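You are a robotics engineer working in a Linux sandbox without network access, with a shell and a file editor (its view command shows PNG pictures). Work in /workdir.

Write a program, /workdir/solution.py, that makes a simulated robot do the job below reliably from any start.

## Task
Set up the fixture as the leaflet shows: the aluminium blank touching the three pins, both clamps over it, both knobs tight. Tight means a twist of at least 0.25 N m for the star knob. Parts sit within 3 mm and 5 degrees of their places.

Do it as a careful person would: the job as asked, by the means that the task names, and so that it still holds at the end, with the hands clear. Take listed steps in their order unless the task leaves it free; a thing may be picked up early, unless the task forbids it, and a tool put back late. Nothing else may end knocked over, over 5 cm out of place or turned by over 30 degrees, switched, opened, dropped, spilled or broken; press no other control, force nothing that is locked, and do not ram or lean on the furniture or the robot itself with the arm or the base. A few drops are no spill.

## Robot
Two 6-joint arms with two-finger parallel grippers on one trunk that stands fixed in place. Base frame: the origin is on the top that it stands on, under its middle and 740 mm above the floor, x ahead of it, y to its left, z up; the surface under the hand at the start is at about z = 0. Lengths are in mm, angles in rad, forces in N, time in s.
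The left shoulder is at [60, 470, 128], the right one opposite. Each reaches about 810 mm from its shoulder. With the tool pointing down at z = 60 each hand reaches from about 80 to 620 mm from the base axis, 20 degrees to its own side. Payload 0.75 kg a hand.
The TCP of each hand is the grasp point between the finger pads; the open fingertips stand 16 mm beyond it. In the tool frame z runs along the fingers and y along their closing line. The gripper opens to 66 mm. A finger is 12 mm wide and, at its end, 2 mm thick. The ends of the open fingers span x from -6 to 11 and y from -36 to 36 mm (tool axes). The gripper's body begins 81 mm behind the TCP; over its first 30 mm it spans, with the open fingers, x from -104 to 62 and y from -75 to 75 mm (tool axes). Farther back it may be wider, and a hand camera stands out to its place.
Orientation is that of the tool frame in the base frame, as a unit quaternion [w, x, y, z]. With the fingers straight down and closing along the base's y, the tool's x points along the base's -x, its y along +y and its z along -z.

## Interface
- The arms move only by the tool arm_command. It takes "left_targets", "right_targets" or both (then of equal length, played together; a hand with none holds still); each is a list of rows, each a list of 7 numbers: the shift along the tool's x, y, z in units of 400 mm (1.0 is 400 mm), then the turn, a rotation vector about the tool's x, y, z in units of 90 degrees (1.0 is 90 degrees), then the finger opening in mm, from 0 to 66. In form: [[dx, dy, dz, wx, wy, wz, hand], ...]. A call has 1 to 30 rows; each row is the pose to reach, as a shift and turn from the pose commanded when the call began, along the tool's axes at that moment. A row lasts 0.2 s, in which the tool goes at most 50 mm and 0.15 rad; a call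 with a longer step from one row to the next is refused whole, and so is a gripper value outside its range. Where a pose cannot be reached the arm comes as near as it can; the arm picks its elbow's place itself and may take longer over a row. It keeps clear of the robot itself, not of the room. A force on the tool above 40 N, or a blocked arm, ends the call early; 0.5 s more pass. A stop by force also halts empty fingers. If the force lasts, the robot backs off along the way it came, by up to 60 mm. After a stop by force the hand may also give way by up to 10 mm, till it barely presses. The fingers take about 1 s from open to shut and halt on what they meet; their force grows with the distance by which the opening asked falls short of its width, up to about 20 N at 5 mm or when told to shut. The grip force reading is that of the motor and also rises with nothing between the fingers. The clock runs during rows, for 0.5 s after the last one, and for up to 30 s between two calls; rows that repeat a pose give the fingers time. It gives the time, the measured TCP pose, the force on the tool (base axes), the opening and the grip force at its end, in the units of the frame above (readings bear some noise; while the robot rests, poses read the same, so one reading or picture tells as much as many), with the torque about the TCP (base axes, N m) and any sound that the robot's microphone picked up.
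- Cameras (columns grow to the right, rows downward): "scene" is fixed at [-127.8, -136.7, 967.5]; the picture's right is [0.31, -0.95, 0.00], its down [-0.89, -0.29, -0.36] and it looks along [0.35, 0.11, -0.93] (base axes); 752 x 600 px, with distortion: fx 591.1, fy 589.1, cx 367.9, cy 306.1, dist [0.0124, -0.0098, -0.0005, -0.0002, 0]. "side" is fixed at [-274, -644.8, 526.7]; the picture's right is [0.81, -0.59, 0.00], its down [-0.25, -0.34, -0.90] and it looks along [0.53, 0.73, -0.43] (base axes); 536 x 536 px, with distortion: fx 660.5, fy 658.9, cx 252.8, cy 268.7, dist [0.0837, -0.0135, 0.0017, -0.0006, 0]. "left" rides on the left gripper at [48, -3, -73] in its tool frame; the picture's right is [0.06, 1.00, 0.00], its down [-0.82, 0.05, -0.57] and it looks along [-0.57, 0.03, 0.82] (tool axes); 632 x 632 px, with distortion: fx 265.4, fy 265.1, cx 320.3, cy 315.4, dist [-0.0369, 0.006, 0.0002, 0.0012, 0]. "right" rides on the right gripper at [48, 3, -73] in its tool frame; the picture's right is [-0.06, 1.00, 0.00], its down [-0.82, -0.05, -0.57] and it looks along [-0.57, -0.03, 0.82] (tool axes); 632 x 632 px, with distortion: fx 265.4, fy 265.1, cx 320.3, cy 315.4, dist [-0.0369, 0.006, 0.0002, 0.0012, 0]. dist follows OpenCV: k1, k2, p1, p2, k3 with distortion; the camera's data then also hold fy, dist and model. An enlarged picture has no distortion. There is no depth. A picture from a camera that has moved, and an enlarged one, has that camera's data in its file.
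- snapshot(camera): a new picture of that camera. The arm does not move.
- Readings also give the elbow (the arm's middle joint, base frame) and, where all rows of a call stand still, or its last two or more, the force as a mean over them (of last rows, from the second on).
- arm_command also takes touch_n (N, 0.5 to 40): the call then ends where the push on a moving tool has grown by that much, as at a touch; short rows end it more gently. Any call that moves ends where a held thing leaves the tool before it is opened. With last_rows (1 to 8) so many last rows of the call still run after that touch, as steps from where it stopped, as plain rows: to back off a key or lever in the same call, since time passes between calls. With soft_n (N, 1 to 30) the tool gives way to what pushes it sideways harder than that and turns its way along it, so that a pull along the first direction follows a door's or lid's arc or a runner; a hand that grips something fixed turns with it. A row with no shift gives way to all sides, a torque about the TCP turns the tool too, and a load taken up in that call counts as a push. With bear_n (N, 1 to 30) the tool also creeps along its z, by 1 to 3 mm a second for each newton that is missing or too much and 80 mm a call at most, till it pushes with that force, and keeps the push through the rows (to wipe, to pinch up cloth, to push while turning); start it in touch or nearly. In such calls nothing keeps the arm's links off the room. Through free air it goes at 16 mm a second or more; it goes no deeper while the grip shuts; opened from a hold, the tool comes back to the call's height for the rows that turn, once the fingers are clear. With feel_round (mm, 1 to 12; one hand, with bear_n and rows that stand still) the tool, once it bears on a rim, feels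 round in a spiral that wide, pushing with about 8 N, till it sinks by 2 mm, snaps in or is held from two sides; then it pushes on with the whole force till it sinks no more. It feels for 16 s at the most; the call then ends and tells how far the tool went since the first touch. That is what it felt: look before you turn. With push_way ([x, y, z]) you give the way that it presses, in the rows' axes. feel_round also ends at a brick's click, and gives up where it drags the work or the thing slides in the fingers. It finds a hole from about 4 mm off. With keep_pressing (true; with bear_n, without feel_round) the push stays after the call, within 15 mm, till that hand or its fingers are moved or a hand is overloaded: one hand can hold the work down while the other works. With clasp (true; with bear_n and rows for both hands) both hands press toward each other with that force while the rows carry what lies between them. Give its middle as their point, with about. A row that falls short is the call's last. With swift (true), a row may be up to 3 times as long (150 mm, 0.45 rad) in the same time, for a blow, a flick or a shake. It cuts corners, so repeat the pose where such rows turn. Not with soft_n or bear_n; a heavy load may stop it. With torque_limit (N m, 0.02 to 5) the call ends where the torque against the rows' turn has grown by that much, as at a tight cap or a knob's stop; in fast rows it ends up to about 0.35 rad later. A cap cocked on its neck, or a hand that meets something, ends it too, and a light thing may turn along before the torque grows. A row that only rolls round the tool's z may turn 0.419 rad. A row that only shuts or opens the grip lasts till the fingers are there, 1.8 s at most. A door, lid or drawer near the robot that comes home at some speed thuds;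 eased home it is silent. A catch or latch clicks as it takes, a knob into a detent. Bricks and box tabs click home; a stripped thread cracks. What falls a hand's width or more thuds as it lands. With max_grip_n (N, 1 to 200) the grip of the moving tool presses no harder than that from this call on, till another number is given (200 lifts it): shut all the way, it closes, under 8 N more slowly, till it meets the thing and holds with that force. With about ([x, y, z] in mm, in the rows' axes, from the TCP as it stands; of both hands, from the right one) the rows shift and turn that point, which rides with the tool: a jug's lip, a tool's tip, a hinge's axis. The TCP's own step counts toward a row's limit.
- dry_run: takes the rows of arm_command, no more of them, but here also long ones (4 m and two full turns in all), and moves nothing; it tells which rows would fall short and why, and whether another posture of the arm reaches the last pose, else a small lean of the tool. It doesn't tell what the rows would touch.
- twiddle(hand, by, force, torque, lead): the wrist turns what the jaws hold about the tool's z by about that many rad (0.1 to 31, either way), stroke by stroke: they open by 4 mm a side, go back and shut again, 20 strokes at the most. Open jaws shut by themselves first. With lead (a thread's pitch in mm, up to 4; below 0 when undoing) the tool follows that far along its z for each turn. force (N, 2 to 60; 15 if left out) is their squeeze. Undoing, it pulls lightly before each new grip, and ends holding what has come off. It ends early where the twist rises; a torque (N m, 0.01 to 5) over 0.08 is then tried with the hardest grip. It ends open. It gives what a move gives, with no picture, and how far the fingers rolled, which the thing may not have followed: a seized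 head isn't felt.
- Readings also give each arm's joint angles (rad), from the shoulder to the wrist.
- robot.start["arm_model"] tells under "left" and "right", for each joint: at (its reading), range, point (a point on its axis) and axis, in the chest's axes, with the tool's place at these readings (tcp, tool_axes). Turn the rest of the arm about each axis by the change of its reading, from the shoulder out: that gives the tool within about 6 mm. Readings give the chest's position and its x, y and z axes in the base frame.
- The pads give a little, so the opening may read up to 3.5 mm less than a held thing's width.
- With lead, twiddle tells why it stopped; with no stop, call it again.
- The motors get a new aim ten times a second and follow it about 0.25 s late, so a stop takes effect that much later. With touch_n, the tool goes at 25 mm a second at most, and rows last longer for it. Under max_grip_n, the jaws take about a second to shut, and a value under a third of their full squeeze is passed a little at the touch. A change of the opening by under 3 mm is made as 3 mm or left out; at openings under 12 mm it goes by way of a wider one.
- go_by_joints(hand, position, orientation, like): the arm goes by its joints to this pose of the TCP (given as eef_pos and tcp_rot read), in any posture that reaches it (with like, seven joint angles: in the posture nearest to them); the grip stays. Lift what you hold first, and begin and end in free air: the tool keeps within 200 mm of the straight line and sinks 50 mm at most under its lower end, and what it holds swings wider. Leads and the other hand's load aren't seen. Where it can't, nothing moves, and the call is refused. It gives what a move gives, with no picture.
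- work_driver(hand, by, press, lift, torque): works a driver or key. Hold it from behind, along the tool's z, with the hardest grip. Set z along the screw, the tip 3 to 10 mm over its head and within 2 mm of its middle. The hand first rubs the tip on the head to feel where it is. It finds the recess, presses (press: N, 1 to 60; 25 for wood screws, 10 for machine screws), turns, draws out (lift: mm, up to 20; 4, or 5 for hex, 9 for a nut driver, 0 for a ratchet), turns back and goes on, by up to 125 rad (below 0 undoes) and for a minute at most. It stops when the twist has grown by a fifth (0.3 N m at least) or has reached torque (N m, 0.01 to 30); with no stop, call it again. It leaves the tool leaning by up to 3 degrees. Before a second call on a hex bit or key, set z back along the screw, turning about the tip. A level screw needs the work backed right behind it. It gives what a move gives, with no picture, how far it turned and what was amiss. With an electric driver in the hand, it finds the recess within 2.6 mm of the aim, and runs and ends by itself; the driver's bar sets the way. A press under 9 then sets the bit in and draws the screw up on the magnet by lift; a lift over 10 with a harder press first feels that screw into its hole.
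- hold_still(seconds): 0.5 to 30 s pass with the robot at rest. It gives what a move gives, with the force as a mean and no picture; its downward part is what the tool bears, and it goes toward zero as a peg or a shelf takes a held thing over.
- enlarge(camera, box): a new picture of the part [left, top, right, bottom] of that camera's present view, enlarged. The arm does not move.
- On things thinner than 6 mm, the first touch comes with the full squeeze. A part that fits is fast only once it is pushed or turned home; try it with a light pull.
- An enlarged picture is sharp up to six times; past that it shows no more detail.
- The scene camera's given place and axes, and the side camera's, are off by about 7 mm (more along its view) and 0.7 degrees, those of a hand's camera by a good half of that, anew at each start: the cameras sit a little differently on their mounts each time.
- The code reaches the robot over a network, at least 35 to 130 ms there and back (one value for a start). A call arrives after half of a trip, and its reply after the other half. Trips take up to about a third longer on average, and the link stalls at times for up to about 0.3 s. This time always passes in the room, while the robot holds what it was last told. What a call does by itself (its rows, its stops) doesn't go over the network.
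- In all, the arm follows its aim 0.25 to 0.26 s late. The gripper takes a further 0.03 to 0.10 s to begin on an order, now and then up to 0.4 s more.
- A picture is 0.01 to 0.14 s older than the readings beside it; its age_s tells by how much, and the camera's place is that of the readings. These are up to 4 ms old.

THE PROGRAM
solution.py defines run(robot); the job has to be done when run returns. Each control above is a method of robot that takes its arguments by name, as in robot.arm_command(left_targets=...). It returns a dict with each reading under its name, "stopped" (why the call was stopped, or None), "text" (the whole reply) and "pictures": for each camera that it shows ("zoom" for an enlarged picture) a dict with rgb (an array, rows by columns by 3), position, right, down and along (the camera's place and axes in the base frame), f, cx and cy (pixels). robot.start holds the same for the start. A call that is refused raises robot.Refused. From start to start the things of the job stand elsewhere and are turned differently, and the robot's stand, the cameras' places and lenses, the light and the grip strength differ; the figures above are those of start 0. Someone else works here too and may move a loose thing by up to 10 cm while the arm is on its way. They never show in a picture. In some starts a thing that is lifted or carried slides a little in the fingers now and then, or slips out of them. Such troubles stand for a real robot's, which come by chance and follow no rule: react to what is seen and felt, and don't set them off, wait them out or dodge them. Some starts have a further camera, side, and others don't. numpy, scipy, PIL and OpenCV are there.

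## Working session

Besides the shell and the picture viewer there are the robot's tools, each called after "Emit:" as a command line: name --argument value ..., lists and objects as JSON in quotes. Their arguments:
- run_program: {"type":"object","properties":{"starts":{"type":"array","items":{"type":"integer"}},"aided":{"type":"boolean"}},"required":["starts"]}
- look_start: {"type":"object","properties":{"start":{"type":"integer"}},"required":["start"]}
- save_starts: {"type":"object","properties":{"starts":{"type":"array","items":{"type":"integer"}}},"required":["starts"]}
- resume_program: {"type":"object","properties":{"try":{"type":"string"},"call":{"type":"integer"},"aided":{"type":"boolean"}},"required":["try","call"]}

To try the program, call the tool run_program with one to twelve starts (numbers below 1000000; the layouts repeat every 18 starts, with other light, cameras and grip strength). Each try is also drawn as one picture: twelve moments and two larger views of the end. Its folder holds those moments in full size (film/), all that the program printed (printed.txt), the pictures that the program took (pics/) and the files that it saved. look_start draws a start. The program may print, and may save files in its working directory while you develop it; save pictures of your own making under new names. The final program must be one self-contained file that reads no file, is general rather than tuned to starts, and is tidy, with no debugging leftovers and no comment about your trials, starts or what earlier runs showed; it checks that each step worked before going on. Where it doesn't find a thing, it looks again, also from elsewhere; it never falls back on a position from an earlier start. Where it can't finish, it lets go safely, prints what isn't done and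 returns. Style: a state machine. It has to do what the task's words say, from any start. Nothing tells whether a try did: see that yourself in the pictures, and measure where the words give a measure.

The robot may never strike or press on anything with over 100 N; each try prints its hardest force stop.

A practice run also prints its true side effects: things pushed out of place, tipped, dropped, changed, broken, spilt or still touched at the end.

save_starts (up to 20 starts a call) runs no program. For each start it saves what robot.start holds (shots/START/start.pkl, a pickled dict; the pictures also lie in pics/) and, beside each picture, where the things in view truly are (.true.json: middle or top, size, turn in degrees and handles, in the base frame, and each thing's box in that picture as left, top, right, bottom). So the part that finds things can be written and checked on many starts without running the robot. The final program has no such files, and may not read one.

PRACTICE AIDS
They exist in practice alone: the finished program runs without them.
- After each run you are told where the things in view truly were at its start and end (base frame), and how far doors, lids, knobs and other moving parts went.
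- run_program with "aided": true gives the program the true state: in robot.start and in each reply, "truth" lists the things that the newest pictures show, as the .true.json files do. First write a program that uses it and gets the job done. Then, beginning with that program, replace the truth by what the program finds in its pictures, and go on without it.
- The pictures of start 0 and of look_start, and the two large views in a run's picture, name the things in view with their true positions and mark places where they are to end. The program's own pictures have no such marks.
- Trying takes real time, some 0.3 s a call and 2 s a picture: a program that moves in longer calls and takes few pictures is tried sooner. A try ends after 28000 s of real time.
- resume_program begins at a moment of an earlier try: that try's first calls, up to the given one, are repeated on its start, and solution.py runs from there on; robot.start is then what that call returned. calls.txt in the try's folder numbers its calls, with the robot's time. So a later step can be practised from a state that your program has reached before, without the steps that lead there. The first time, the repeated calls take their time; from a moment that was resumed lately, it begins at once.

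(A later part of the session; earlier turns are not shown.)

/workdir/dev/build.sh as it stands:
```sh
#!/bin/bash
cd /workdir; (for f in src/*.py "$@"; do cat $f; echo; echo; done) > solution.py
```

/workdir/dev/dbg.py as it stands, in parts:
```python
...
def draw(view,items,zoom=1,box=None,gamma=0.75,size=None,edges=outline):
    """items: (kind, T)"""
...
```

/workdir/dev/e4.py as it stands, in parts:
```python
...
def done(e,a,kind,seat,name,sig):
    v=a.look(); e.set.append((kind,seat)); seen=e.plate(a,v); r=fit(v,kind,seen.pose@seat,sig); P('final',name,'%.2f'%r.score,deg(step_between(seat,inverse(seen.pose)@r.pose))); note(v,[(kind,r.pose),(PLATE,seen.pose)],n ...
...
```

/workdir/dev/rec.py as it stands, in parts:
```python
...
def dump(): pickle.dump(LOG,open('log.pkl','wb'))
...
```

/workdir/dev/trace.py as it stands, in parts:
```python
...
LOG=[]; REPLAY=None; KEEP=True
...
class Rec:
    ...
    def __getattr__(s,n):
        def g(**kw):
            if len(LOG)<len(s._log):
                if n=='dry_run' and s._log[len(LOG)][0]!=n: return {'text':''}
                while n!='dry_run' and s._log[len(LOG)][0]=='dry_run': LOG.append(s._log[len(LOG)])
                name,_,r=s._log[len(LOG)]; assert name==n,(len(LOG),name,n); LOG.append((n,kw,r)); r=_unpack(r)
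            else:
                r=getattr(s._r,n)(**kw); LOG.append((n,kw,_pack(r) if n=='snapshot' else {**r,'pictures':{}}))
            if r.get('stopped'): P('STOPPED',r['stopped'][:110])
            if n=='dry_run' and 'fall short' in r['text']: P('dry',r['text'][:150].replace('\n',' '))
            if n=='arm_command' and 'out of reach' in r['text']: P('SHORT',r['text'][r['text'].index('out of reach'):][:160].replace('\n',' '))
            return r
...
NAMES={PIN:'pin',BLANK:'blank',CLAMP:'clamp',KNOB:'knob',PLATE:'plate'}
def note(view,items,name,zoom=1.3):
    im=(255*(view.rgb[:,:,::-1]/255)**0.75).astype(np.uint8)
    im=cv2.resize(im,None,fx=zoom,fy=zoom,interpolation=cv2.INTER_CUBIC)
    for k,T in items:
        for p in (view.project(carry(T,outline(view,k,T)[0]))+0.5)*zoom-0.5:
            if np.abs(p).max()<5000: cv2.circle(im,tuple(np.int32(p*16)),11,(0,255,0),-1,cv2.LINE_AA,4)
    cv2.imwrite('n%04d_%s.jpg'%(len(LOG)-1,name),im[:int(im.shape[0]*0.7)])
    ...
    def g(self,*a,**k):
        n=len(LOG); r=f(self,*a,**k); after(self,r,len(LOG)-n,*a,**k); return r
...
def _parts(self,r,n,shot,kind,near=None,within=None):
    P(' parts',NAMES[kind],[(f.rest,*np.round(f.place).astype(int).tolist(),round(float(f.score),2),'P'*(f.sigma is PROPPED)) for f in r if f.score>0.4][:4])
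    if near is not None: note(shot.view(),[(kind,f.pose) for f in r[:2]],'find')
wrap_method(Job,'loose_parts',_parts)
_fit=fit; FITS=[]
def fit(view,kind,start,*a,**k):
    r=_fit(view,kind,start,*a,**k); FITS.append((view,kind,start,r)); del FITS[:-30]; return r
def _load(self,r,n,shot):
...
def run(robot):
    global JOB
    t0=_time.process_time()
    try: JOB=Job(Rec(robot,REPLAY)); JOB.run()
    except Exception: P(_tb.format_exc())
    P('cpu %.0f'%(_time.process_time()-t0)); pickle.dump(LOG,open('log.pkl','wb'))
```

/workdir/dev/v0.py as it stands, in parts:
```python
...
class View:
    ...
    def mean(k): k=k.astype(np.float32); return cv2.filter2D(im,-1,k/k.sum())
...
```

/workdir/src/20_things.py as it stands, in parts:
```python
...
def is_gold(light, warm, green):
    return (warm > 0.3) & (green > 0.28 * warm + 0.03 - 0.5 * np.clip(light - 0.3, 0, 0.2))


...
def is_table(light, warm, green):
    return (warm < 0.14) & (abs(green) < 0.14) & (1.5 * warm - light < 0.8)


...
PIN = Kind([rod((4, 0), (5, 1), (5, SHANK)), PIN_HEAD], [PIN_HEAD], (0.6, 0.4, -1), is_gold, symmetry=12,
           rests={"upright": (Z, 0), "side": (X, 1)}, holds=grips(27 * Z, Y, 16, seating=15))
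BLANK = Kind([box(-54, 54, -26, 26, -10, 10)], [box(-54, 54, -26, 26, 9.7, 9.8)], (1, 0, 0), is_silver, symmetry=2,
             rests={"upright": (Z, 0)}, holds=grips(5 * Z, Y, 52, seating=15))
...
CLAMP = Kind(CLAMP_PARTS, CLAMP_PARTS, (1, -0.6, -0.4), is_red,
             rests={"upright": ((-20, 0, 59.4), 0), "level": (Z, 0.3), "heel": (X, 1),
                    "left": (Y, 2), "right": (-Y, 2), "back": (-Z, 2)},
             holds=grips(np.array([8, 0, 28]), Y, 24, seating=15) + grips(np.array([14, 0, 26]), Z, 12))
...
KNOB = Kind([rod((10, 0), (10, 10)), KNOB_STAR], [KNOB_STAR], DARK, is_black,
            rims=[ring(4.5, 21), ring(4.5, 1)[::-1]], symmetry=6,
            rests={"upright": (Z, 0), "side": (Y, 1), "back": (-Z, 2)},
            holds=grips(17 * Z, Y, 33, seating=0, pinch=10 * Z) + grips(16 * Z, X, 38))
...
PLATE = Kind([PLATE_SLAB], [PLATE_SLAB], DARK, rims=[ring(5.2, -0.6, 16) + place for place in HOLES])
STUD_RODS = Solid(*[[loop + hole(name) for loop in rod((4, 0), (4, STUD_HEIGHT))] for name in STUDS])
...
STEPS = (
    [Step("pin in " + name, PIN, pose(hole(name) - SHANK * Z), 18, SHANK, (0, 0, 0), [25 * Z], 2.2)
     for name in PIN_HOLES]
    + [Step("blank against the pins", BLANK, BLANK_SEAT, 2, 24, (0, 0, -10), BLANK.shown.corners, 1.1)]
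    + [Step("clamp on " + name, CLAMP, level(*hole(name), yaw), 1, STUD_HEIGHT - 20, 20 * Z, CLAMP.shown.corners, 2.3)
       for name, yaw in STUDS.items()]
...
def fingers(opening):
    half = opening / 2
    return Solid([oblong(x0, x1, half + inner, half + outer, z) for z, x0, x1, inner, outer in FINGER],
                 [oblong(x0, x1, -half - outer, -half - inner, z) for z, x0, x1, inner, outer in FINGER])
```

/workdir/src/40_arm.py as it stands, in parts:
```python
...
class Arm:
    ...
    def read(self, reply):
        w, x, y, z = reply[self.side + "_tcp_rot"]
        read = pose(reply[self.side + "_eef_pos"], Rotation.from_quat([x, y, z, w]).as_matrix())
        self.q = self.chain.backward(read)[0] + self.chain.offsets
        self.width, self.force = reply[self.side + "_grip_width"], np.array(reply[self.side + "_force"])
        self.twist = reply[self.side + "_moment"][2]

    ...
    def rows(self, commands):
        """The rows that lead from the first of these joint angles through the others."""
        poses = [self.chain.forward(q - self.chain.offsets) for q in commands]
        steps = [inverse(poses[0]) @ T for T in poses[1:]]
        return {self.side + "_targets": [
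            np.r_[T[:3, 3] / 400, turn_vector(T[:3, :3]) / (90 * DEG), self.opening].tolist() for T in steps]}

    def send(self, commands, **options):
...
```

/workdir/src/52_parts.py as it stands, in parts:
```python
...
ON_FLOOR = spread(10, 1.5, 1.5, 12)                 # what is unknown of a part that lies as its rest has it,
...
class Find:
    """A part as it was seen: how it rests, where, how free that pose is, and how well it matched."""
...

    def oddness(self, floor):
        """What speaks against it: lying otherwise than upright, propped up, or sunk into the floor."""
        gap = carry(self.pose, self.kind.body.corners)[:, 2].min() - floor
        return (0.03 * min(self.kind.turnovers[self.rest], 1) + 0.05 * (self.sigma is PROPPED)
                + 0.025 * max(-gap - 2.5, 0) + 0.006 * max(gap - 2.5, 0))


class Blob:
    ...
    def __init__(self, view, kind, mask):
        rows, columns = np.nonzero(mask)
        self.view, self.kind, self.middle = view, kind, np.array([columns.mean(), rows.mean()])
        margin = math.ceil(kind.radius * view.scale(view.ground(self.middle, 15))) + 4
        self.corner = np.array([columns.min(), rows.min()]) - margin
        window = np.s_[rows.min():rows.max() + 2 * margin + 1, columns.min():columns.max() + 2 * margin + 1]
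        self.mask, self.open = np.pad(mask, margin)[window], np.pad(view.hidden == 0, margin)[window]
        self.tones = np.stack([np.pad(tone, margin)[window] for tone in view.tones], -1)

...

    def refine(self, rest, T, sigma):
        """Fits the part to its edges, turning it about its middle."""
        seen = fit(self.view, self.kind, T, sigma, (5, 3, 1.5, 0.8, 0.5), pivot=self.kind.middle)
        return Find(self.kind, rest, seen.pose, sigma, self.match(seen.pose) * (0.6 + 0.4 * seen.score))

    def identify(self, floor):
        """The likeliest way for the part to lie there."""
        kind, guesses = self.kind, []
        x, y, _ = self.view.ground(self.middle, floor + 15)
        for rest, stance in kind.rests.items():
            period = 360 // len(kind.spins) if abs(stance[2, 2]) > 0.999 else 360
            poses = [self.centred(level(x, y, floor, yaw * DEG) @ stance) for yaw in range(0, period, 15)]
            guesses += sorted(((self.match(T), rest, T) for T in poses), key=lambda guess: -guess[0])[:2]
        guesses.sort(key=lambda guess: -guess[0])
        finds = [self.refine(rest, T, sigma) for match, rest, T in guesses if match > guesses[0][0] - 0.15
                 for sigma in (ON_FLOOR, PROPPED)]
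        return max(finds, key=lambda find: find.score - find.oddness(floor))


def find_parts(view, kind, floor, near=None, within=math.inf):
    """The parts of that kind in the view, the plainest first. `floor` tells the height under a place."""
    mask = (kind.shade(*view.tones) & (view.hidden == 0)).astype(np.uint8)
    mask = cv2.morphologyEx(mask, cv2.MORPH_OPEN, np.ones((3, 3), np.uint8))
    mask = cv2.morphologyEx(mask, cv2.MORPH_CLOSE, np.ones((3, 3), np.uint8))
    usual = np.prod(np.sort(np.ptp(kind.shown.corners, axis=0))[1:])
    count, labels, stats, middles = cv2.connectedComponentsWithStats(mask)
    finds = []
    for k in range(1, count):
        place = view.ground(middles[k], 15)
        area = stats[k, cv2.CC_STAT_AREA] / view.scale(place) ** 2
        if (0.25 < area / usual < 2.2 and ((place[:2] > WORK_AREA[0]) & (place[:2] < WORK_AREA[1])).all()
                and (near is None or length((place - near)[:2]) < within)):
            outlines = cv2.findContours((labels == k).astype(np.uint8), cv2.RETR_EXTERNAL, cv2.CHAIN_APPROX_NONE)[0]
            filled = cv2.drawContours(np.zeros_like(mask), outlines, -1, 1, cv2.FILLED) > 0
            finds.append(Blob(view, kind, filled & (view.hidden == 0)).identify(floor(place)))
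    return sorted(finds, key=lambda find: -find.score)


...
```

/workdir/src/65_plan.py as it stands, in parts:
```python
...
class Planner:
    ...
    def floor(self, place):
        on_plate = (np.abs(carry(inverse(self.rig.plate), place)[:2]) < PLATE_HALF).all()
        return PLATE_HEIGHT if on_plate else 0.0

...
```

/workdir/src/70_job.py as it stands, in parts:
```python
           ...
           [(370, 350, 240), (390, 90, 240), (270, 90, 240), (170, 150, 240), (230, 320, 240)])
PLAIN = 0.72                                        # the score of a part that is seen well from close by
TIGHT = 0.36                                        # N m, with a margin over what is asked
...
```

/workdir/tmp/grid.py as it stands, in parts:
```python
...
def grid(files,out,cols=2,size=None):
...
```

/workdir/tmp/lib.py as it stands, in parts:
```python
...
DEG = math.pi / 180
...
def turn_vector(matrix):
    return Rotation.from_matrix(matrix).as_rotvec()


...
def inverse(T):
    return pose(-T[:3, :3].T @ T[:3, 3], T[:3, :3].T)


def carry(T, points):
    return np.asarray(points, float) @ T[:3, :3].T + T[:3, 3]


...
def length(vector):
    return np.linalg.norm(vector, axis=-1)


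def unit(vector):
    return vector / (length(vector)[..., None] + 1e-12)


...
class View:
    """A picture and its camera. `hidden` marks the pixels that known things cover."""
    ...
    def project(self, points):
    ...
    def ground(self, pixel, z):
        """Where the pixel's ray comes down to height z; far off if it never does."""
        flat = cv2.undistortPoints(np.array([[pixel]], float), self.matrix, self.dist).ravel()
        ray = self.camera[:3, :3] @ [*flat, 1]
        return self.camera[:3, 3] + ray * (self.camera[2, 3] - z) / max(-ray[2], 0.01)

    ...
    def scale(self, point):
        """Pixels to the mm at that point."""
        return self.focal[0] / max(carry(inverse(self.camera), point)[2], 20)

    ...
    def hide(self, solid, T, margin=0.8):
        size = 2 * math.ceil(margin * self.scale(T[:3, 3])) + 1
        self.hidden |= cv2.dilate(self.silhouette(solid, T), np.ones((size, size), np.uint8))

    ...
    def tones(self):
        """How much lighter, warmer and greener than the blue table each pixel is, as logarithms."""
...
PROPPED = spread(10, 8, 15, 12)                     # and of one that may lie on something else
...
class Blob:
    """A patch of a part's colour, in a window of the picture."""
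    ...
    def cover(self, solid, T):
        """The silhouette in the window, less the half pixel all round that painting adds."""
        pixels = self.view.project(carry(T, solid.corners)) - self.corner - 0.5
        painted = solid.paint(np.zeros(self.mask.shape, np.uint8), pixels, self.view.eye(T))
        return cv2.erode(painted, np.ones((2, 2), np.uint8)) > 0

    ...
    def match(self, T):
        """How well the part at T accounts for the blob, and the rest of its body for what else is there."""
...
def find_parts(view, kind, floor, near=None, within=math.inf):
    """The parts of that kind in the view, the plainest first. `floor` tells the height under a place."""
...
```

View /workdir/tmp/g.png

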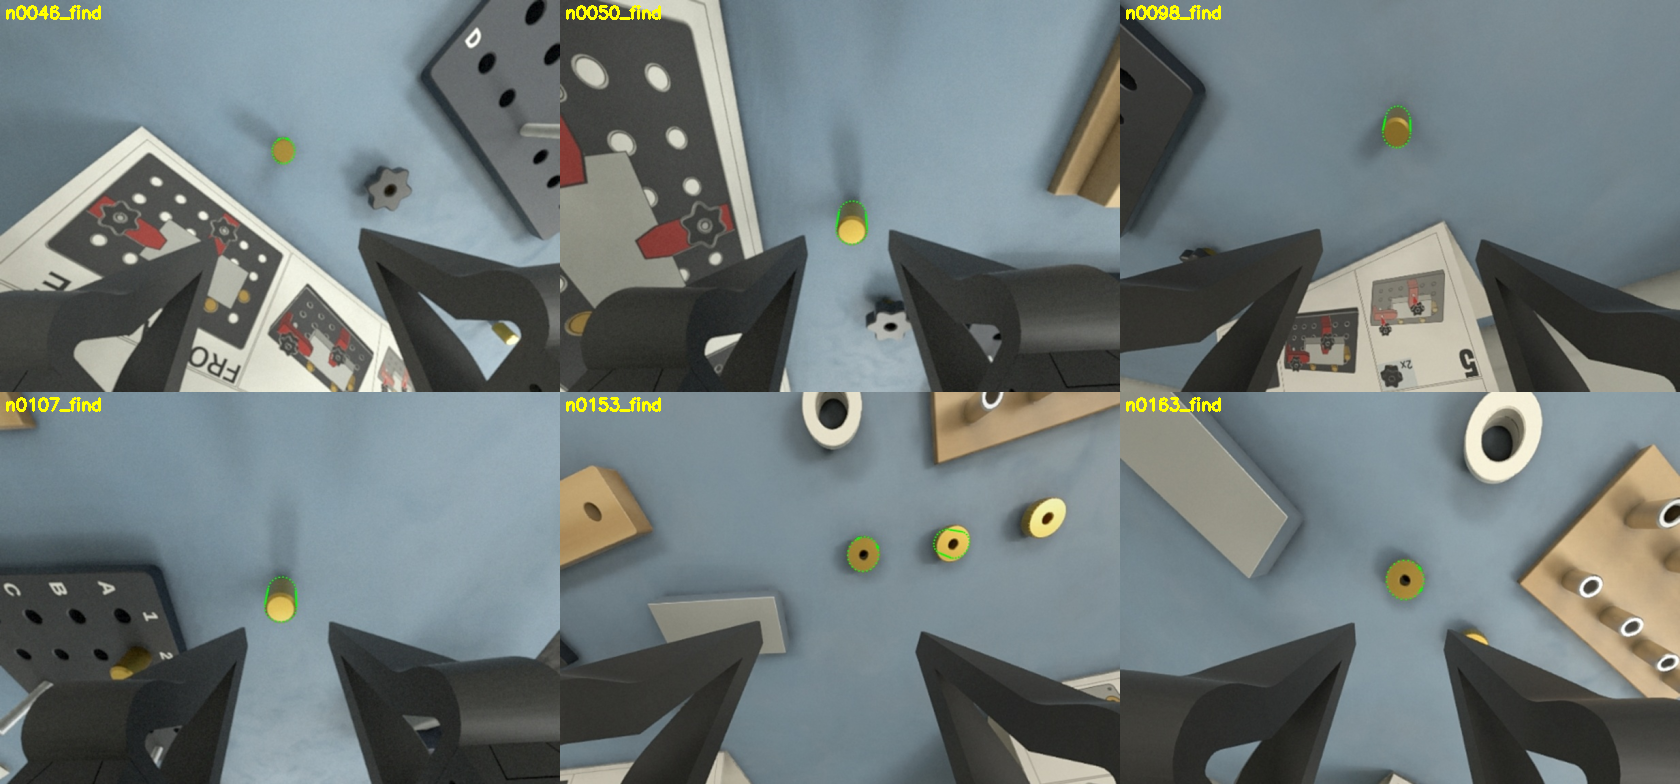

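```bash
cd /workdir && cat dev/dbg.py; cat dev/layouts.py; python3 dev/layouts.py | cut -c1-330; cat tmp/det.py | head -60
```

```text
import glob, json, pickle, os, sys
_src=''.join(open(f).read()+'\n\n' for f in sorted(glob.glob('/workdir/src/*.py')))
open('/workdir/tmp/lib.py','w').write(_src)
exec(compile(_src,'/workdir/tmp/lib.py','exec'))
sys.path.insert(0,'/workdir/tmp'); from grid import grid
np.set_printoptions(precision=2,suppress=True,linewidth=170)
def load_pic(f):
    f=f.replace('.png',''); p=json.load(open(f+'.json')); p['rgb']=cv2.imread(f+'.png')[:,:,::-1].copy(); return p
def draw(view,items,zoom=1,box=None,gamma=0.75,size=None,edges=outline):
    """items: (kind, T)"""
    if box is None and size:
        px=np.concatenate([view.project(carry(T,k.body.corners)) for k,T in items]); c=(px.min(0)+px.max(0))/2; h=(px.max(0)-px.min(0)).max()*0.62
        box=[c[0]-h,c[1]-h,c[0]+h,c[1]+h]; zoom=size/(2*h)
    if box is None: box=[0,0,view.rgb.shape[1],view.rgb.shape[0]]
    o=np.array(box[:2],float); M=np.array([[zoom,0,-o[0]*zoom],[0,zoom,-o[1]*zoom]])
    im=(255*(view.rgb[:,:,::-1]/255)**gamma).astype(np.uint8)
    im[(view.hidden>0)&(cv2.erode(view.hidden,np.ones((3,3)))==0)]=(255,0,255)
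    im=cv2.warpAffine(im,M,(round((box[2]-box[0])*zoom),round((box[3]-box[1])*zoom)),flags=cv2.INTER_CUBIC)
    for k,T in items:
        for p in (view.project(carry(T,edges(view,k,T)[0]))-o)*zoom:
            if np.abs(p).max()<5000: cv2.circle(im,tuple(np.int32(p*16)),14,(0,255,0),-1,cv2.LINE_AA,4)
    return im
def deg(s): s=np.array(s,float); s[3:]/=DEG; return s
import glob, json
def things(n):
    out=[]
    for s in [k for k in range(200) if k%18==n%18]:
        for f in glob.glob('/workdir/shots/%d/pics/*.true.json'%s):
            for t in json.load(open(f))['things']:
                if not any(u['name']==t['name'] and abs(u['centre'][0]-t['centre'][0])+abs(u['centre'][1]-t['centre'][1])<6 for u in out): out.append(t)
    return out
if __name__=='__main__':
    S={'fixture plate':'PL','locating pin':'p','aluminium blank':'B','strap clamp':'C','star knob':'K'}
    for n in range(18):
        T=things(n)
        print(n,' '.join('%s(%d,%d%s)'%(S[t['name']],*t['centre'][:2],(',y%d'%t['yaw'] if S[t['name']] in 'PLBC' else '')+(',z%d t%d'%(t['centre'][2],t['tilt']) if S[t['name']]=='C' and (t['tilt']!=18 or t['centre'][2]!=7) else '')) for k in S for t in T if t['name']==k))
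    print({t['name']:(t['centre'],t['size']) for n in range(18) for t in things(n) if t['name'] not in S})
0 PL(238,61,y-34) p(200,271) p(485,238) p(440,218) B(423,89,y-107) C(402,-211,y86) C(128,-132,y-67) K(453,-90) K(320,-271)
1 PL(238,50,y-90) p(121,142) p(383,184) p(254,272) B(358,336,y129) C(361,-160,y88) C(84,44,y134) K(414,-56) K(328,-104)
2 PL(370,-39,y104) p(172,156) p(132,25) p(118,244) B(341,185,y76) C(122,-92,y-177) C(87,-173,y68) K(221,-49) K(405,-383)
3 PL(243,-62,y-174) p(297,112) p(192,145) p(309,54) B(397,159,y77) C(361,-275,y68) C(154,-223,y77,z12 t26) K(432,-95) K(441,-211)
4 PL(317,-2,y-19) p(148,183) p(150,-9) p(134,108) B(368,261,y-130) C(123,-86,y-162) C(185,-353,y164) K(302,-292) K(394,-162)
5 PL(223,-57,y-43) p(250,237) p(259,142) p(279,200) B(365,181,y-168) C(371,-401,y-2) C(149,-274,y-113,z11 t11) K(404,-187) K(357,-274)
6 PL(288,50,y-90) p(306,363) p(127,125) p(134,-57) B(468,321,y-8) C(415,10,y123) C(418,-195,y-3) K(334,198) K(423,-106)
7 PL(363,76,y170) p(190,315) p(433,224) p(421,274) B(338,290,y-63) C(135,129,y174) C(346,-176,y-89,z12 t90) K(323,-211) K(369,-267)
8 PL(270,-11,y175) p(206,341) p(151,254) p(471,-29) B(348,218,y-55) C(513,-264,y-54) C(399,-211,y-21) K(343,-374) K(125,-139)
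9 PL(193,29,y12) p(146,157) p(202,347) p(344,-89) B(355,206,y93) C(391,-289,y4) C(268,-315,y-130) K(139,-224) K(307,-213)
10 PL(351,-47,y109) p(213,-75) p(183,20) p(329,205) B(404,213,y101) C(148,-237,y117) C(427,-238,y177) K(181,-327) K(147,-114)
11 PL(288,50,y-90) p(378,221) p(320,190) p(162,93) B(417,342,y-131) C(445,66,y-178) C(297,-346,y-146) K(382,-188) K(449,-13)
12 PL(269,-33,y89) p(123,-120) p(428,154) p(435,-185) B(351,246,y-103) C(249,-365,y-64) C(389,-363,y-169) K(177,-251) K(406,-98)
13 PL(288,-50,y-90) p(164,212) p(422,203) p(403,137) B(318,149,y-93) C(141,-80,y-161) C(450,-60,y-167) K(420,-367) K(372,-284)
14 PL(207,-54,y79) p(185,179) p(76,-49) p(466,49) B(104,235,y92) C(330,-350,y170) C(416,-436,y-171) K(394,17) K(466,-281)
15 PL(288,50,y-90) p(433,195) p(144,231) p(206,378) B(348,296,y107) C(432,68,y141) C(315,-246,y-34) K(443,-31) K(167,-149)
16 PL(288,100,y-90) p(494,397) p(217,426) p(120,137) B(380,337,y-177) C(426,157,y-165) C(322,-100,y-47,z15 t18) K(402,5) K(130,-7)
17 PL(288,-50,y-90) p(162,184) p(116,-58) p(451,-89) B(367,172,y118) C(146,-130,y107) C(400,-295,y82) K(361,-200) K(58,-281)
{'clamp rest': ([275.0, -245.0, 14.0], [104.0, 88.0, 28.0]), 'pin rack': ([248.0, 160.0, 9.0], [136.0, 40.0, 18.0]), 'fixture leaflet': ([601.0, 42.0, 133.0], [420.0, 193.0, 265.0]), 'brass thumb nut': ([328.0, 380.0, 8.0], [24.0, 24.0, 15.0]), 'flanged bush': ([248.0, 380.0, 11.0], [33.0, 33.0, 21.0]), 'steel roller': ([268.0, 
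exec(open('dev/dbg.py').read())
import time
sys.path.insert(0,'dev'); from layouts import things
ids=[int(a) for a in sys.argv[1:]] or list(range(18))+list(range(108,126))
class FR:
    def __init__(s,st): s.start=st
K={'locating pin':PIN,'aluminium blank':BLANK,'strap clamp':CLAMP,'star knob':KNOB}
good={k:[] for k in K}; bad={k:[] for k in K}; miss=[]; ims=[]; t0=time.time()
for n in ids:
    st=pickle.load(open('shots/%d/start.pkl'%n,'rb')); TT=things(n)
    for h in ('left','right'):
        a=Arm(FR(st),h); v=View(st['pictures'][h]); v.hide(fingers(a.width),a.tool,4)
        P=find_plate(v)
        if P is not None:
            P=fit(v,PLATE,P,spread(5,5,2,2),(5,3,1.5,0.8)).pose; C=level(*P[:2,3],16,yaw_of(P))@inverse(P); v.camera=C@v.camera; v.hide(PLATE.body,C@P,3); v.hide(STUD_RODS,C@P,3)
        T=[t for t in json.load(open('shots/%d/pics/000_%s.true.json'%(n,h)))['things'] if 'box' in t]
        for name,k in K.items():
            F=find_parts(v,k,lambda p:0); hit=set()
            for f in F:
                px=v.project(f.place); m=[i for i,t in enumerate(T) if t['name']==name and t['box'][0]-5<px[0]<t['box'][2]+5 and t['box'][1]-5<px[1]<t['box'][3]+5]
                if m: good[name].append((f.score,f.rest,f.sigma is PROPPED,P is not None)); hit.add(m[0])
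                else: bad[name].append((round(float(f.score),2),n,h[0],int(f.place[0]),int(f.place[1])))
                if (m and (f.score<0.66)) or (not m and f.score>0.62):
                    im=draw(v,[(k,f.pose)],size=150); cv2.putText(im,'%d%s %s %.2f'%(n,h[0],f.rest[:5],f.score),(2,12),0,0.42,(0,255,255) if m else (0,0,255),1); ims.append(im)
            for i,t in enumerate(T):
                if t['name']==name and i not in hit and t['box'][3]<265 and min(t['box'])>3 and t['box'][2]<628: miss.append((n,h,name,t['box']))
for k in K:
    g=np.array([x[0] for x in good[k]]); print(k,len(g),np.percentile(g,[0,10,50,90]),'not upright',sum(x[1]!='upright' for x in good[k]),'propped',sum(x[2] for x in good[k]),'false',len(bad[k]),sorted(bad[k])[::-1][:6])
print(miss,time.time()-t0); grid(ims[:96],'tmp/g.jpg',12)
```

```bash
cd /workdir && python3 - <<'EOF'
import re
s=open('dev/trace.py').read()
s=s.replace("""    if near is not None: note(shot.view(),[(kind,f.pose) for f in r[:2]],'find')
""","""    if near is not None: note(shot.view(),[(kind,f.pose) for f in r[:2]],'find')
    VIEWS.append(dict(call=len(LOG)-1,shot=_shot(shot),kind=NAMES[kind],near=near,within=within,plate=self.rig.plate,done={s.name:T for s,T in self.done.items()}))
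VIEWS=[]
def _shot(shot): return dict(index=[i for i,l in enumerate(LOG) if l[0]=='snapshot' and l[2]['time_s']==shot.picture['_t']][0],side=shot.arm.side,tool=shot.tool,mount=shot.arm.mount,width=shot.width)
""")
s=s.replace("""            if r.get('stopped'):""","""            if n=='snapshot':
                for p in r['pictures'].values(): p['_t']=r['time_s']
            if r.get('stopped'):""")
s=s.replace("pickle.dump(LOG,open('log.pkl','wb'))","pickle.dump(LOG,open('log.pkl','wb')); pickle.dump(VIEWS,open('views.pkl','wb'))")
open('dev/trace.py','w').write(s)
EOF
cat > dev/offline.py <<'EOF'
# replay a run offline:  python3 dev/offline.py RUN [upto]   (writes to tmp/off)
import sys, os, glob, pickle, shutil
run_=sys.argv[1]; os.chdir('/workdir')
src=''.join(open(f).read()+'\n\n' for f in sorted(glob.glob('src/*.py'))+['dev/trace.py'])
open('tmp/off_lib.py','w').write(src)
exec(compile(src,'/workdir/tmp/off_lib.py','exec'))
shutil.rmtree('tmp/off',ignore_errors=True); os.makedirs('tmp/off'); os.chdir('tmp/off')
class End(BaseException): pass
class Fake:
    class Refused(Exception): pass
    def __getattr__(s,n):
        if n=='dry_run': return lambda **k:{'text':''}
        raise End()
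REPLAY=(run_,int(sys.argv[2]) if len(sys.argv)>2 else 10**6)
try: run(Fake())
except End: pickle.dump(VIEWS,open('views.pkl','wb'))
EOF
time python3 dev/offline.py 016_start12; tail -3 tmp/off/out.txt; cp tmp/off/views.pkl runs/016_start12/
cat >> dev/dbg.py <<'EOF'
KINDS={'pin':PIN,'blank':BLANK,'clamp':CLAMP,'knob':KNOB}
def run_views(folder):
    L=pickle.load(open(folder+'/log.pkl','rb'))
    for v in pickle.load(open(folder+'/views.pkl','rb')):
        s=v['shot']; p=L[s['index']][2]['pictures'][s['side']]; p={**p,'rgb':cv2.imdecode(np.frombuffer(p['rgb'],np.uint8),1)}
        view=View(p,s['tool']@s['mount']); k=KINDS[v['kind']]
        cov=[(PLATE.body,v['plate']),(STUD_RODS,v['plate'])]+[(st.kind.body,v['plate']@v['done'][st.name]) for st in STEPS if st.name in v['done']]
        for solid,T in [(fingers(s['width']),s['tool'])]+cov[0 if k is KNOB else 2:]: view.hide(solid,T,2.0)
        yield v,view,k
EOF
cat > tmp/t1.py <<'EOF'
exec(open('dev/dbg.py').read())
ims=[]
for v,view,k in run_views('runs/016_start12'):
    if v['call'] in (50,98,107,111,153):
        f=find_parts(view,k,lambda p:0,v['near'],v['within'])[0]
        c=view.project(f.place).round().astype(int); print(v['call'],c)
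        for dy in range(-24,22,4): print('   ',dy,view.rgb[c[1]+dy,c[0]],view.tones[:,c[1]+dy,c[0]],is_gold(*view.tones[:,c[1]+dy,c[0]]))
EOF
python3 tmp/t1.py
```

```text
KeyError: 'time_s'

[3] cpu 0
real	0m0.853s
user	0m0.791s
sys	0m0.185s
```

```bash
cd /workdir && python3 - <<'EOF'
s=open('dev/trace.py').read()
s=s.replace("p['_t']=r['time_s']","p['_t']=len(LOG)-1")
s=s.replace("index=[i for i,l in enumerate(LOG) if l[0]=='snapshot' and l[2]['time_s']==shot.picture['_t']][0]","index=shot.picture['_t']")
open('dev/trace.py','w').write(s)
EOF
time python3 dev/offline.py 016_start12; tail -3 tmp/off/out.txt; cp tmp/off/views.pkl runs/016_start12/; python3 tmp/t1.py
```

```text
Not done: pin in B1 (the part is not where it was)
Not done: blank against the pins
Not done: clamp on D3
Not done: clamp on B6
Not done: knob tight on D3
Not done: knob tight on B6
[279] == GRASP pin in B1 left t=445
[279] == GIVE_UP pin in B1 left t=445
[281] cpu 66
50 [329 251]
    -24 [55. 60. 48.] [-0.81  0.37  0.17] True
    -20 [65. 67. 40.] [-0.8   0.69  0.37] True
    -16 [67. 68. 41.] [-0.78  0.69  0.38] True
    -12 [63. 63. 36.] [-0.84  0.75  0.41] True
    -8 [90. 77. 33.] [-0.69  1.15  0.51] True
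    -4 [140. 110.  31.] [-0.42  1.56  0.76] True
    0 [201. 163.  58.] [-0.03  1.42  0.66] True
    4 [211. 173.  62.] [0.01 1.41 0.67] True
    8 [216. 177.  62.] [0.03 1.43 0.68] True
    12 [222. 183.  68.] [0.07 1.39 0.66] True
    16 [230. 190.  73.] [0.12 1.36 0.64] True
    20 [235. 197.  78.] [0.16 1.31 0.62] True
98 [313 143]
    -24 [72. 78. 75.] [-0.3   0.2   0.02] False
    -20 [74. 72. 49.] [-0.44  0.6   0.22] True
    -16 [73. 70. 47.] [-0.47  0.63  0.22] True
    -12 [77. 69. 37.] [-0.49  0.89  0.35] True
    -8 [153. 119.  42.] [-0.09  1.4   0.61] True
    -4 [106.  80.  22.] [-0.52  1.63  0.78] True
    0 [107.  81.  23.] [-0.5   1.58  0.73] True
    4 [106.  81.  24.] [-0.5   1.55  0.72] True
    8 [105.  79.  23.] [-0.51  1.57  0.72] True
    12 [106.  81.  24.] [-0.5   1.55  0.71] True
    16 [106.  80.  24.] [-0.5   1.56  0.71] True
    20 [105.  79.  24.] [-0.5   1.52  0.68] True
107 [317 234]
    -24 [58. 59. 40.] [-0.83  0.56  0.25] True
    -20 [64. 65. 40.] [-0.78  0.68  0.34] True
    -16 [64. 64. 39.] [-0.8   0.71  0.33] True
    -12 [64. 64. 38.] [-0.8   0.73  0.35] True
    -8 [86. 73. 32.] [-0.71  1.13  0.49] True
    -4 [126.  98.  27.] [-0.5   1.58  0.76] True
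    0 [204. 164.  63.] [0.02 1.37 0.6 ] True
    4 [209. 170.  64.] [0.04 1.38 0.63] True
    8 [212. 176.  66.] [0.07 1.37 0.64] True
    12 [217. 182.  70.] [0.1  1.33 0.63] True
    16 [225. 191.  80.] [0.17 1.25 0.58] True
    20 [226. 198.  87.] [0.21 1.17 0.56] True
111 [320 250]
    -24 [61. 72. 69.] [-0.63  0.17  0.08] False
    -20 [70. 71. 47.] [-0.72  0.62  0.28] True
    -16 [75. 76. 50.] [-0.67  0.64  0.29] True
    -12 [76. 75. 49.] [-0.69  0.67  0.28] True
    -8 [107.  91.  39.] [-0.59  1.18  0.51] True
    -4 [151. 121.  42.] [-0.36  1.46  0.67] True
    0 [184. 148.  51.] [-0.15  1.45  0.67] True
    4 [198. 160.  59.] [-0.08  1.41  0.64] True
    8 [206. 164.  60.] [-0.05  1.43  0.64] True
    12 [212. 172.  65.] [-0.01  1.39  0.63] True
    16 [220. 178.  67.] [0.03 1.39 0.62] True
    20 [227. 185.  71.] [0.07 1.36 0.6 ] True
153 [343 182]
    -24 [ 88. 102. 109.] [-0.1   0.01 -0.01] False
    -20 [86. 90. 82.] [-0.23  0.29  0.04] False
    -16 [140. 107.  35.] [-0.27  1.45  0.63] True
    -12 [141. 107.  34.] [-0.28  1.52  0.68] True
    -8 [140. 107.  34.] [-0.29  1.51  0.68] True
    -4 [68. 49.  7.] [-0.98  1.66  0.79] True
    0 [2. 1. 1.] [-2.79  0.43 -0.13] False
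    4 [29. 26. 21.] [-1.42  0.55  0.06] False
    8 [113.  87.  33.] [-0.47  1.37  0.56] True
    12 [139. 105.  35.] [-0.3   1.49  0.65] True
    16 [135. 102.  32.] [-0.33  1.52  0.68] True
    20 [111.  93.  53.] [-0.28  0.88  0.25] False
real	1m6.321s
user	1m5.732s
sys	0m0.871s
```

```bash
cd /workdir && cat > tmp/t1.py <<'EOF'
exec(open('dev/dbg.py').read())
ims=[]
_r=Blob.refine
def rf(self,rest,T,sigma):
    f=_r(self,rest,T,sigma); f.blob=self; f.m=self.match(f.pose); return f
Blob.refine=rf
for v,view,k in run_views('runs/016_start12'):
    if v['call'] in (46,50,98,103,107,111,153):
        f=find_parts(view,k,lambda p:0,v['near'],v['within'])[0]; b=f.blob
        whole,body=b.cover(k.shown,f.pose),b.cover(k.body,f.pose)
        print(v['call'],f.score,f.m,(f.score/f.m-0.6)/0.4,whole.sum(),b.mask.sum(),(whole&b.mask).sum(),(body&~whole).sum(),f.place,f.sigma is PROPPED)
        ims.append(draw(view,[(k,f.pose)],size=300))
        m=np.dstack([whole,b.mask,body]).astype(np.uint8)*200; ims.append(cv2.resize(m,(300,300),interpolation=0))
grid(ims,'tmp/g.png',6)
EOF
python3 tmp/t1.py
```

```text
46 0.8747763864042933 0.8747763864042933 1.0 559 489 489 0 [ 436.06 -189.19   22.76] True
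50 0.7481927007299269 0.8992700729927007 0.58 1364 1240 1232 13 [ 435.63 -189.01   23.83] False
98 0.6761095890410959 0.7825342465753424 0.66 1168 914 914 0 [432.94 151.67  24.24] False
103 0.9337349397590361 0.9337349397590361 1.0 497 466 465 0 [ 125.95 -120.18   17.87] True
107 0.7907744282744282 0.893918918918919 0.7115384615384615 1467 1337 1323 14 [ 125.29 -121.49   23.14] False
111 0.7061980640357409 0.857036485480268 0.5600000000000002 1337 1157 1151 6 [ 125.83 -122.16   24.2 ] False
153 0.9653882132834425 0.9653882132834425 1.0 1048 1053 1032 0 [325.22 377.16  65.61] True
```

View /workdir/tmp/g.png

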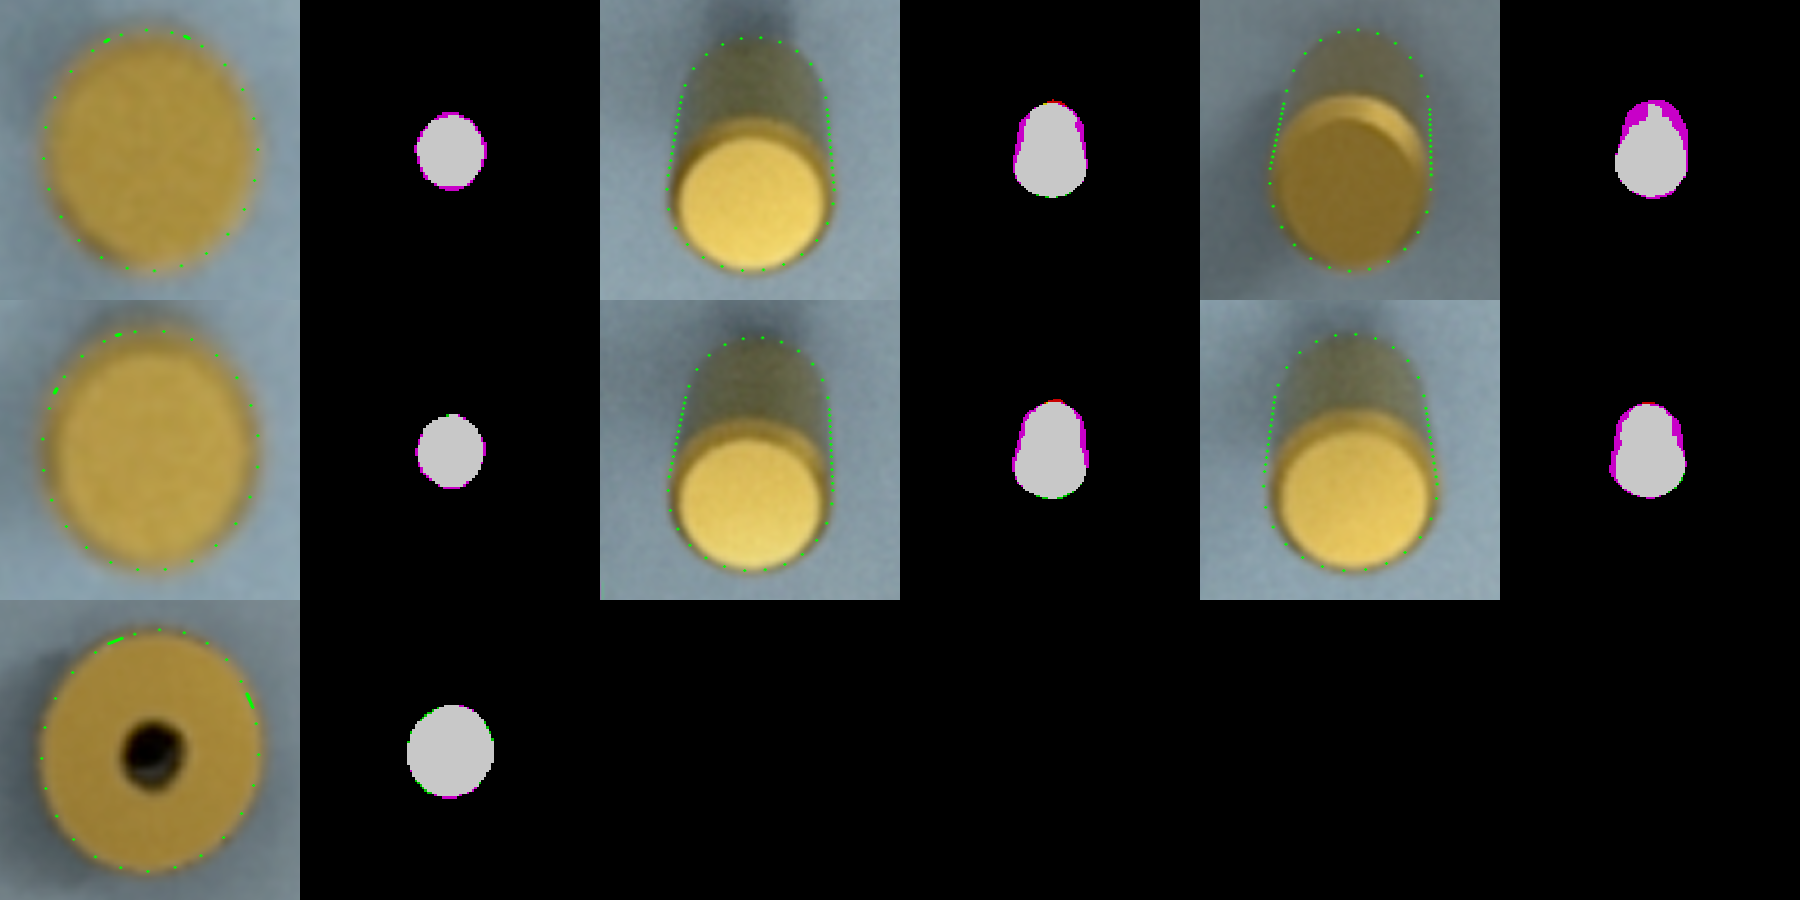

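```bash
cd /workdir && python3 - <<'EOF'
def sub(f,a,b,n=1):
    s=open(f).read(); assert s.count(a)>=1,(f,a); assert n!=1 or s.count(a)==1,(f,a,s.count(a)); open(f,'w').write(s.replace(a,b))
f='src/52_parts.py'
sub(f,'''
    def oddness(self, floor):
        """What speaks against it: lying otherwise than upright, propped up, or sunk into the floor."""
        gap = carry(self.pose, self.kind.body.corners)[:, 2].min() - floor
        return (0.03 * min(self.kind.turnovers[self.rest], 1) + 0.05 * (self.sigma is PROPPED)
                + 0.025 * max(-gap - 2.5, 0) + 0.006 * max(gap - 2.5, 0))
''','')
sub(f,'''    def refine(self, rest, T, sigma):
        """Fits the part to its edges, turning it about its middle."""
        seen = fit(self.view, self.kind, T, sigma, (5, 3, 1.5, 0.8, 0.5), pivot=self.kind.middle)
        return Find(self.kind, rest, seen.pose, sigma, self.match(seen.pose) * (0.6 + 0.4 * seen.score))
''','''    def alone(self):
        """Whether there is only the table round the blob."""
        gap = cv2.distanceTransform((~self.mask).astype(np.uint8), cv2.DIST_L2, 3)
        rim = self.open & (gap > 3) & (gap < 3 + 4 * self.scale)
        return is_table(*self.tones[rim].T).sum() > 0.8 * rim.sum()

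    def bored(self):
        """Whether there is a dark hole in the blob."""
        inner = cv2.erode(self.mask.astype(np.uint8), np.ones((5, 5), np.uint8)) > 0
        light = self.tones[inner][:, 0]
        return len(light) > 0 and (light < min(np.median(light) - 0.9, -1.3)).mean() > 0.015

    def refine(self, rest, T, sigma, floor):
        """Fits the part to its edges. Lying otherwise than upright, or otherwise than on the floor, counts against it."""
        kind = self.kind
        seen = fit(self.view, kind, T, sigma, (5, 3, 1.5, 0.8, 0.5), pivot=kind.middle)
        gap = carry(seen.pose, kind.body.corners)[:, 2].min() - floor
        oddness = (0.03 * min(kind.turnovers[rest], 1) + 0.05 * (sigma is PROPPED)
                   + 0.03 * max(-gap - 2.5, 0) + 0.006 * max(gap - 2.5, 0) + 0.02 * max(gap - 20, 0))
        return Find(kind, rest, seen.pose, sigma, self.match(seen.pose) * (0.7 + 0.3 * seen.score) - oddness)
''')
sub(f,'''        finds = [self.refine(rest, T, sigma) for match, rest, T in guesses if match > guesses[0][0] - 0.15
                 for sigma in (ON_FLOOR, PROPPED)]
        return max(finds, key=lambda find: find.score - find.oddness(floor))
''','''        sigmas = [ON_FLOOR] if self.alone() else [ON_FLOOR, PROPPED]
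        return max((self.refine(rest, T, sigma, floor) for match, rest, T in guesses if match > guesses[0][0] - 0.15
                    for sigma in sigmas), key=lambda find: find.score)
''')
sub(f,'''        margin = math.ceil(kind.radius * view.scale(view.ground(self.middle, 15))) + 4
''','''        self.scale = view.scale(view.ground(self.middle, 15))
        margin = math.ceil(kind.radius * self.scale) + 4
''')
sub(f,'''            finds.append(Blob(view, kind, filled & (view.hidden == 0)).identify(floor(place)))
''','''            blob = Blob(view, kind, filled & (view.hidden == 0))
            if not (kind is PIN and blob.bored()):
                finds.append(blob.identify(floor(place)))
''')
sub('src/40_arm.py','''        steps = [inverse(poses[0]) @ T for T in poses[1:]]
        return {self.side + "_targets": [
            np.r_[T[:3, 3] / 400, turn_vector(T[:3, :3]) / (90 * DEG), self.opening].tolist() for T in steps]}
''','''        rows, last = [], np.zeros(3)
        for step in (inverse(poses[0]) @ T for T in poses[1:]):
            vector = turn_vector(step[:3, :3])
            last = min(vector, vector - 2 * math.pi * unit(vector), key=lambda other: length(other - last))
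            rows.append(np.r_[step[:3, 3] / 400, last / (90 * DEG), self.opening].tolist())
        return {self.side + "_targets": rows}
''')
sub('src/70_job.py','PLAIN = 0.72 ','PLAIN = 0.62 ')
EOF
cat > tmp/t2.py <<'EOF'
exec(open('dev/dbg.py').read())
for v,view,k in run_views(sys.argv[1]):
    F=find_parts(view,k,lambda p:0,v['near'],v['within'])
    print(v['call'],v['kind'],[(f.rest,*np.round(f.place).astype(int).tolist(),round(float(f.score),2),'P'*(f.sigma is PROPPED)) for f in F if f.score>0.35])
EOF
python3 tmp/t2.py runs/016_start12; dev/build.sh dev/trace.py
```

```text
40 pin [('side', 444, -206, 8, 0.87, ''), ('upright', 432, 151, 25, 0.72, ''), ('upright', 340, 433, 25, 0.55, ''), ('side', 344, 513, 8, 0.52, '')]
40 pin [('upright', 431, 153, 25, 0.71, '')]
40 pin [('side', 450, 145, 8, 0.84, ''), ('upright', 322, 368, 25, 0.58, '')]
40 pin []
40 pin [('upright', 434, -190, 25, 0.72, '')]
40 pin [('upright', 438, -185, 25, 0.51, '')]
40 pin [('side', 449, -187, 8, 0.75, ''), ('upright', 124, -123, 25, 0.67, '')]
40 pin []
46 pin [('upright', 436, -189, 24, 0.81, '')]
50 pin [('upright', 436, -189, 24, 0.79, '')]
98 pin [('upright', 433, 152, 24, 0.7, '')]
103 pin [('upright', 126, -120, 25, 0.72, '')]
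107 pin [('upright', 125, -121, 23, 0.82, '')]
111 pin [('upright', 126, -122, 24, 0.74, '')]
153 pin []
157 pin []
163 pin []
167 pin []
175 pin []
179 pin []
186 pin []
190 pin []
199 pin []
203 pin []
211 pin []
215 pin []
220 pin []
225 pin []
234 pin []
240 pin []
244 pin []
248 pin []
255 pin []
259 pin []
269 pin []
275 pin []
279 pin []
```

Emit:
run_program --starts '[12,13]'

```text
start 12: the program ran to its end; ended at 984 s after 690 calls; force stops 0; side effects: none; picture: runs/017_start12/film.png
truly, at the start (base frame, mm): fixture plate middle [269.0, -33.0, 32.0], turned 89.0 degrees; locating pin middle [123.0, -120.0, 19.0], turned 107.0 degrees; locating pin middle [428.0, 154.0, 19.0], turned -131.0 degrees; locating pin middle [435.0, -185.0, 19.0], turned -8.0 degrees; aluminium blank middle [351.0, 246.0, 10.0], turned -103.0 degrees; strap clamp middle [249.0, -365.0, 7.0], turned -64.0 degrees; strap clamp middle [389.0, -363.0, 7.0], turned -169.0 degrees; star knob middle [177.0, -251.0, 11.0], turned -176.0 degrees; star knob middle [406.0, -98.0, 11.0], turned 122.0 degrees; pin rack middle [248.0, 160.0, 9.0], turned -90.0 degrees; clamp rest middle [275.0, -245.0, 14.0], turned -90.0 degrees; fixture leaflet middle [600.0, -80.0, 133.0], turned -94.0 degrees; brass thumb nut middle [328.0, 380.0, 8.0], turned -90.0 degrees; flanged bush middle [248.0, 380.0, 11.0], turned -90.0 degrees; brass thumb nut middle [338.0, 445.0, 8.0], turned -90.0 degrees; steel roller middle [268.0, 461.0, 20.0], turned -90.0 degrees
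truly, at the end (base frame, mm): fixture plate middle [269.0, -33.0, 32.0], turned 89.0 degrees; locating pin middle [253.0, -108.0, 22.0], turned -35.0 degrees; locating pin middle [224.0, -17.0, 22.0], turned 115.0 degrees; locating pin middle [223.0, -77.0, 22.0], turned 73.0 degrees; aluminium blank middle [258.0, -46.0, 26.0], turned -91.0 degrees; strap clamp middle [255.0, 31.0, 32.0], turned 179.0 degrees; strap clamp middle [302.0, -49.0, 32.0], turned 89.0 degrees; star knob middle [314.0, -49.0, 59.0], turned 143.0 degrees; star knob middle [255.0, 42.0, 59.0], turned 110.0 degrees; steel roller middle [268.0, 461.0, 20.0], turned -90.0 degrees; steel roller middle [268.0, 497.0, 20.0], turned -90.0 degrees; steel roller middle [228.0, 461.0, 20.0], turned -90.0 degrees; steel roller middle [228.0, 497.0, 20.0], turned -90.0 degrees; steel roller middle [268.0, 533.0, 20.0], turned -90.0 degrees; steel roller middle [228.0, 533.0, 20.0], turned -90.0 degrees; steel roller middle [268.0, 569.0, 20.0], turned -90.0 degrees

start 13: the program ran to its end; ended at 279 s after 194 calls; force stops 0; side effects: none; picture: runs/017_start13/film.png
truly, at the start (base frame, mm): fixture plate middle [288.0, -50.0, 32.0], turned -90.0 degrees; locating pin middle [164.0, 212.0, 19.0], turned 82.0 degrees; locating pin middle [422.0, 203.0, 19.0], turned -138.0 degrees; locating pin middle [403.0, 137.0, 19.0], turned 79.0 degrees; aluminium blank middle [318.0, 149.0, 10.0], turned -93.0 degrees; strap clamp middle [141.0, -80.0, 7.0], turned -161.0 degrees; strap clamp middle [450.0, -60.0, 7.0], turned -167.0 degrees; star knob middle [420.0, -367.0, 11.0], turned -49.0 degrees; star knob middle [372.0, -284.0, 11.0], turned -113.0 degrees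; pin rack middle [248.0, 160.0, 9.0], turned -90.0 degrees; clamp rest middle [275.0, -245.0, 14.0], turned -90.0 degrees; fixture leaflet middle [605.0, -60.0, 133.0], turned -97.0 degrees; brass thumb nut middle [328.0, 380.0, 8.0], turned -90.0 degrees; flanged bush middle [248.0, 380.0, 11.0], turned -90.0 degrees; brass thumb nut middle [338.0, 445.0, 8.0], turned -90.0 degrees; steel roller middle [268.0, 461.0, 20.0], turned -90.0 degrees
truly, at the end (base frame, mm): fixture plate middle [288.0, -50.0, 32.0], turned -90.0 degrees; locating pin middle [164.0, 212.0, 19.0], turned 82.0 degrees; locating pin middle [335.0, 76.0, 8.0], turned 70.0 degrees; locating pin middle [333.0, -5.0, 22.0], turned 153.0 degrees; aluminium blank middle [318.0, 149.0, 10.0], turned -93.0 degrees; strap clamp middle [141.0, -80.0, 7.0], turned -161.0 degrees; strap clamp middle [450.0, -60.0, 7.0], turned -167.0 degrees; star knob middle [420.0, -367.0, 11.0], turned -49.0 degrees; star knob middle [372.0, -284.0, 11.0], turned -113.0 degrees; steel roller middle [268.0, 461.0, 20.0], turned -90.0 degrees; steel roller middle [268.0, 497.0, 20.0], turned -90.0 degrees; steel roller middle [228.0, 461.0, 20.0], turned -90.0 degrees; steel roller middle [228.0, 497.0, 20.0], turned -90.0 degrees; steel roller middle [268.0, 533.0, 20.0], turned -90.0 degrees; steel roller middle [228.0, 533.0, 20.0], turned -90.0 degrees; brass thumb nut middle [338.0, 445.0, 8.0], turned -90.0 degrees
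Not done: pin in A4 (there is no way to take the part to its place)
Not done: pin in B1
Not done: blank against the pins
Not done: clamp on D3
Not done: clamp on B6
Not done: knob tight on D3
Not done: knob tight on B6
```

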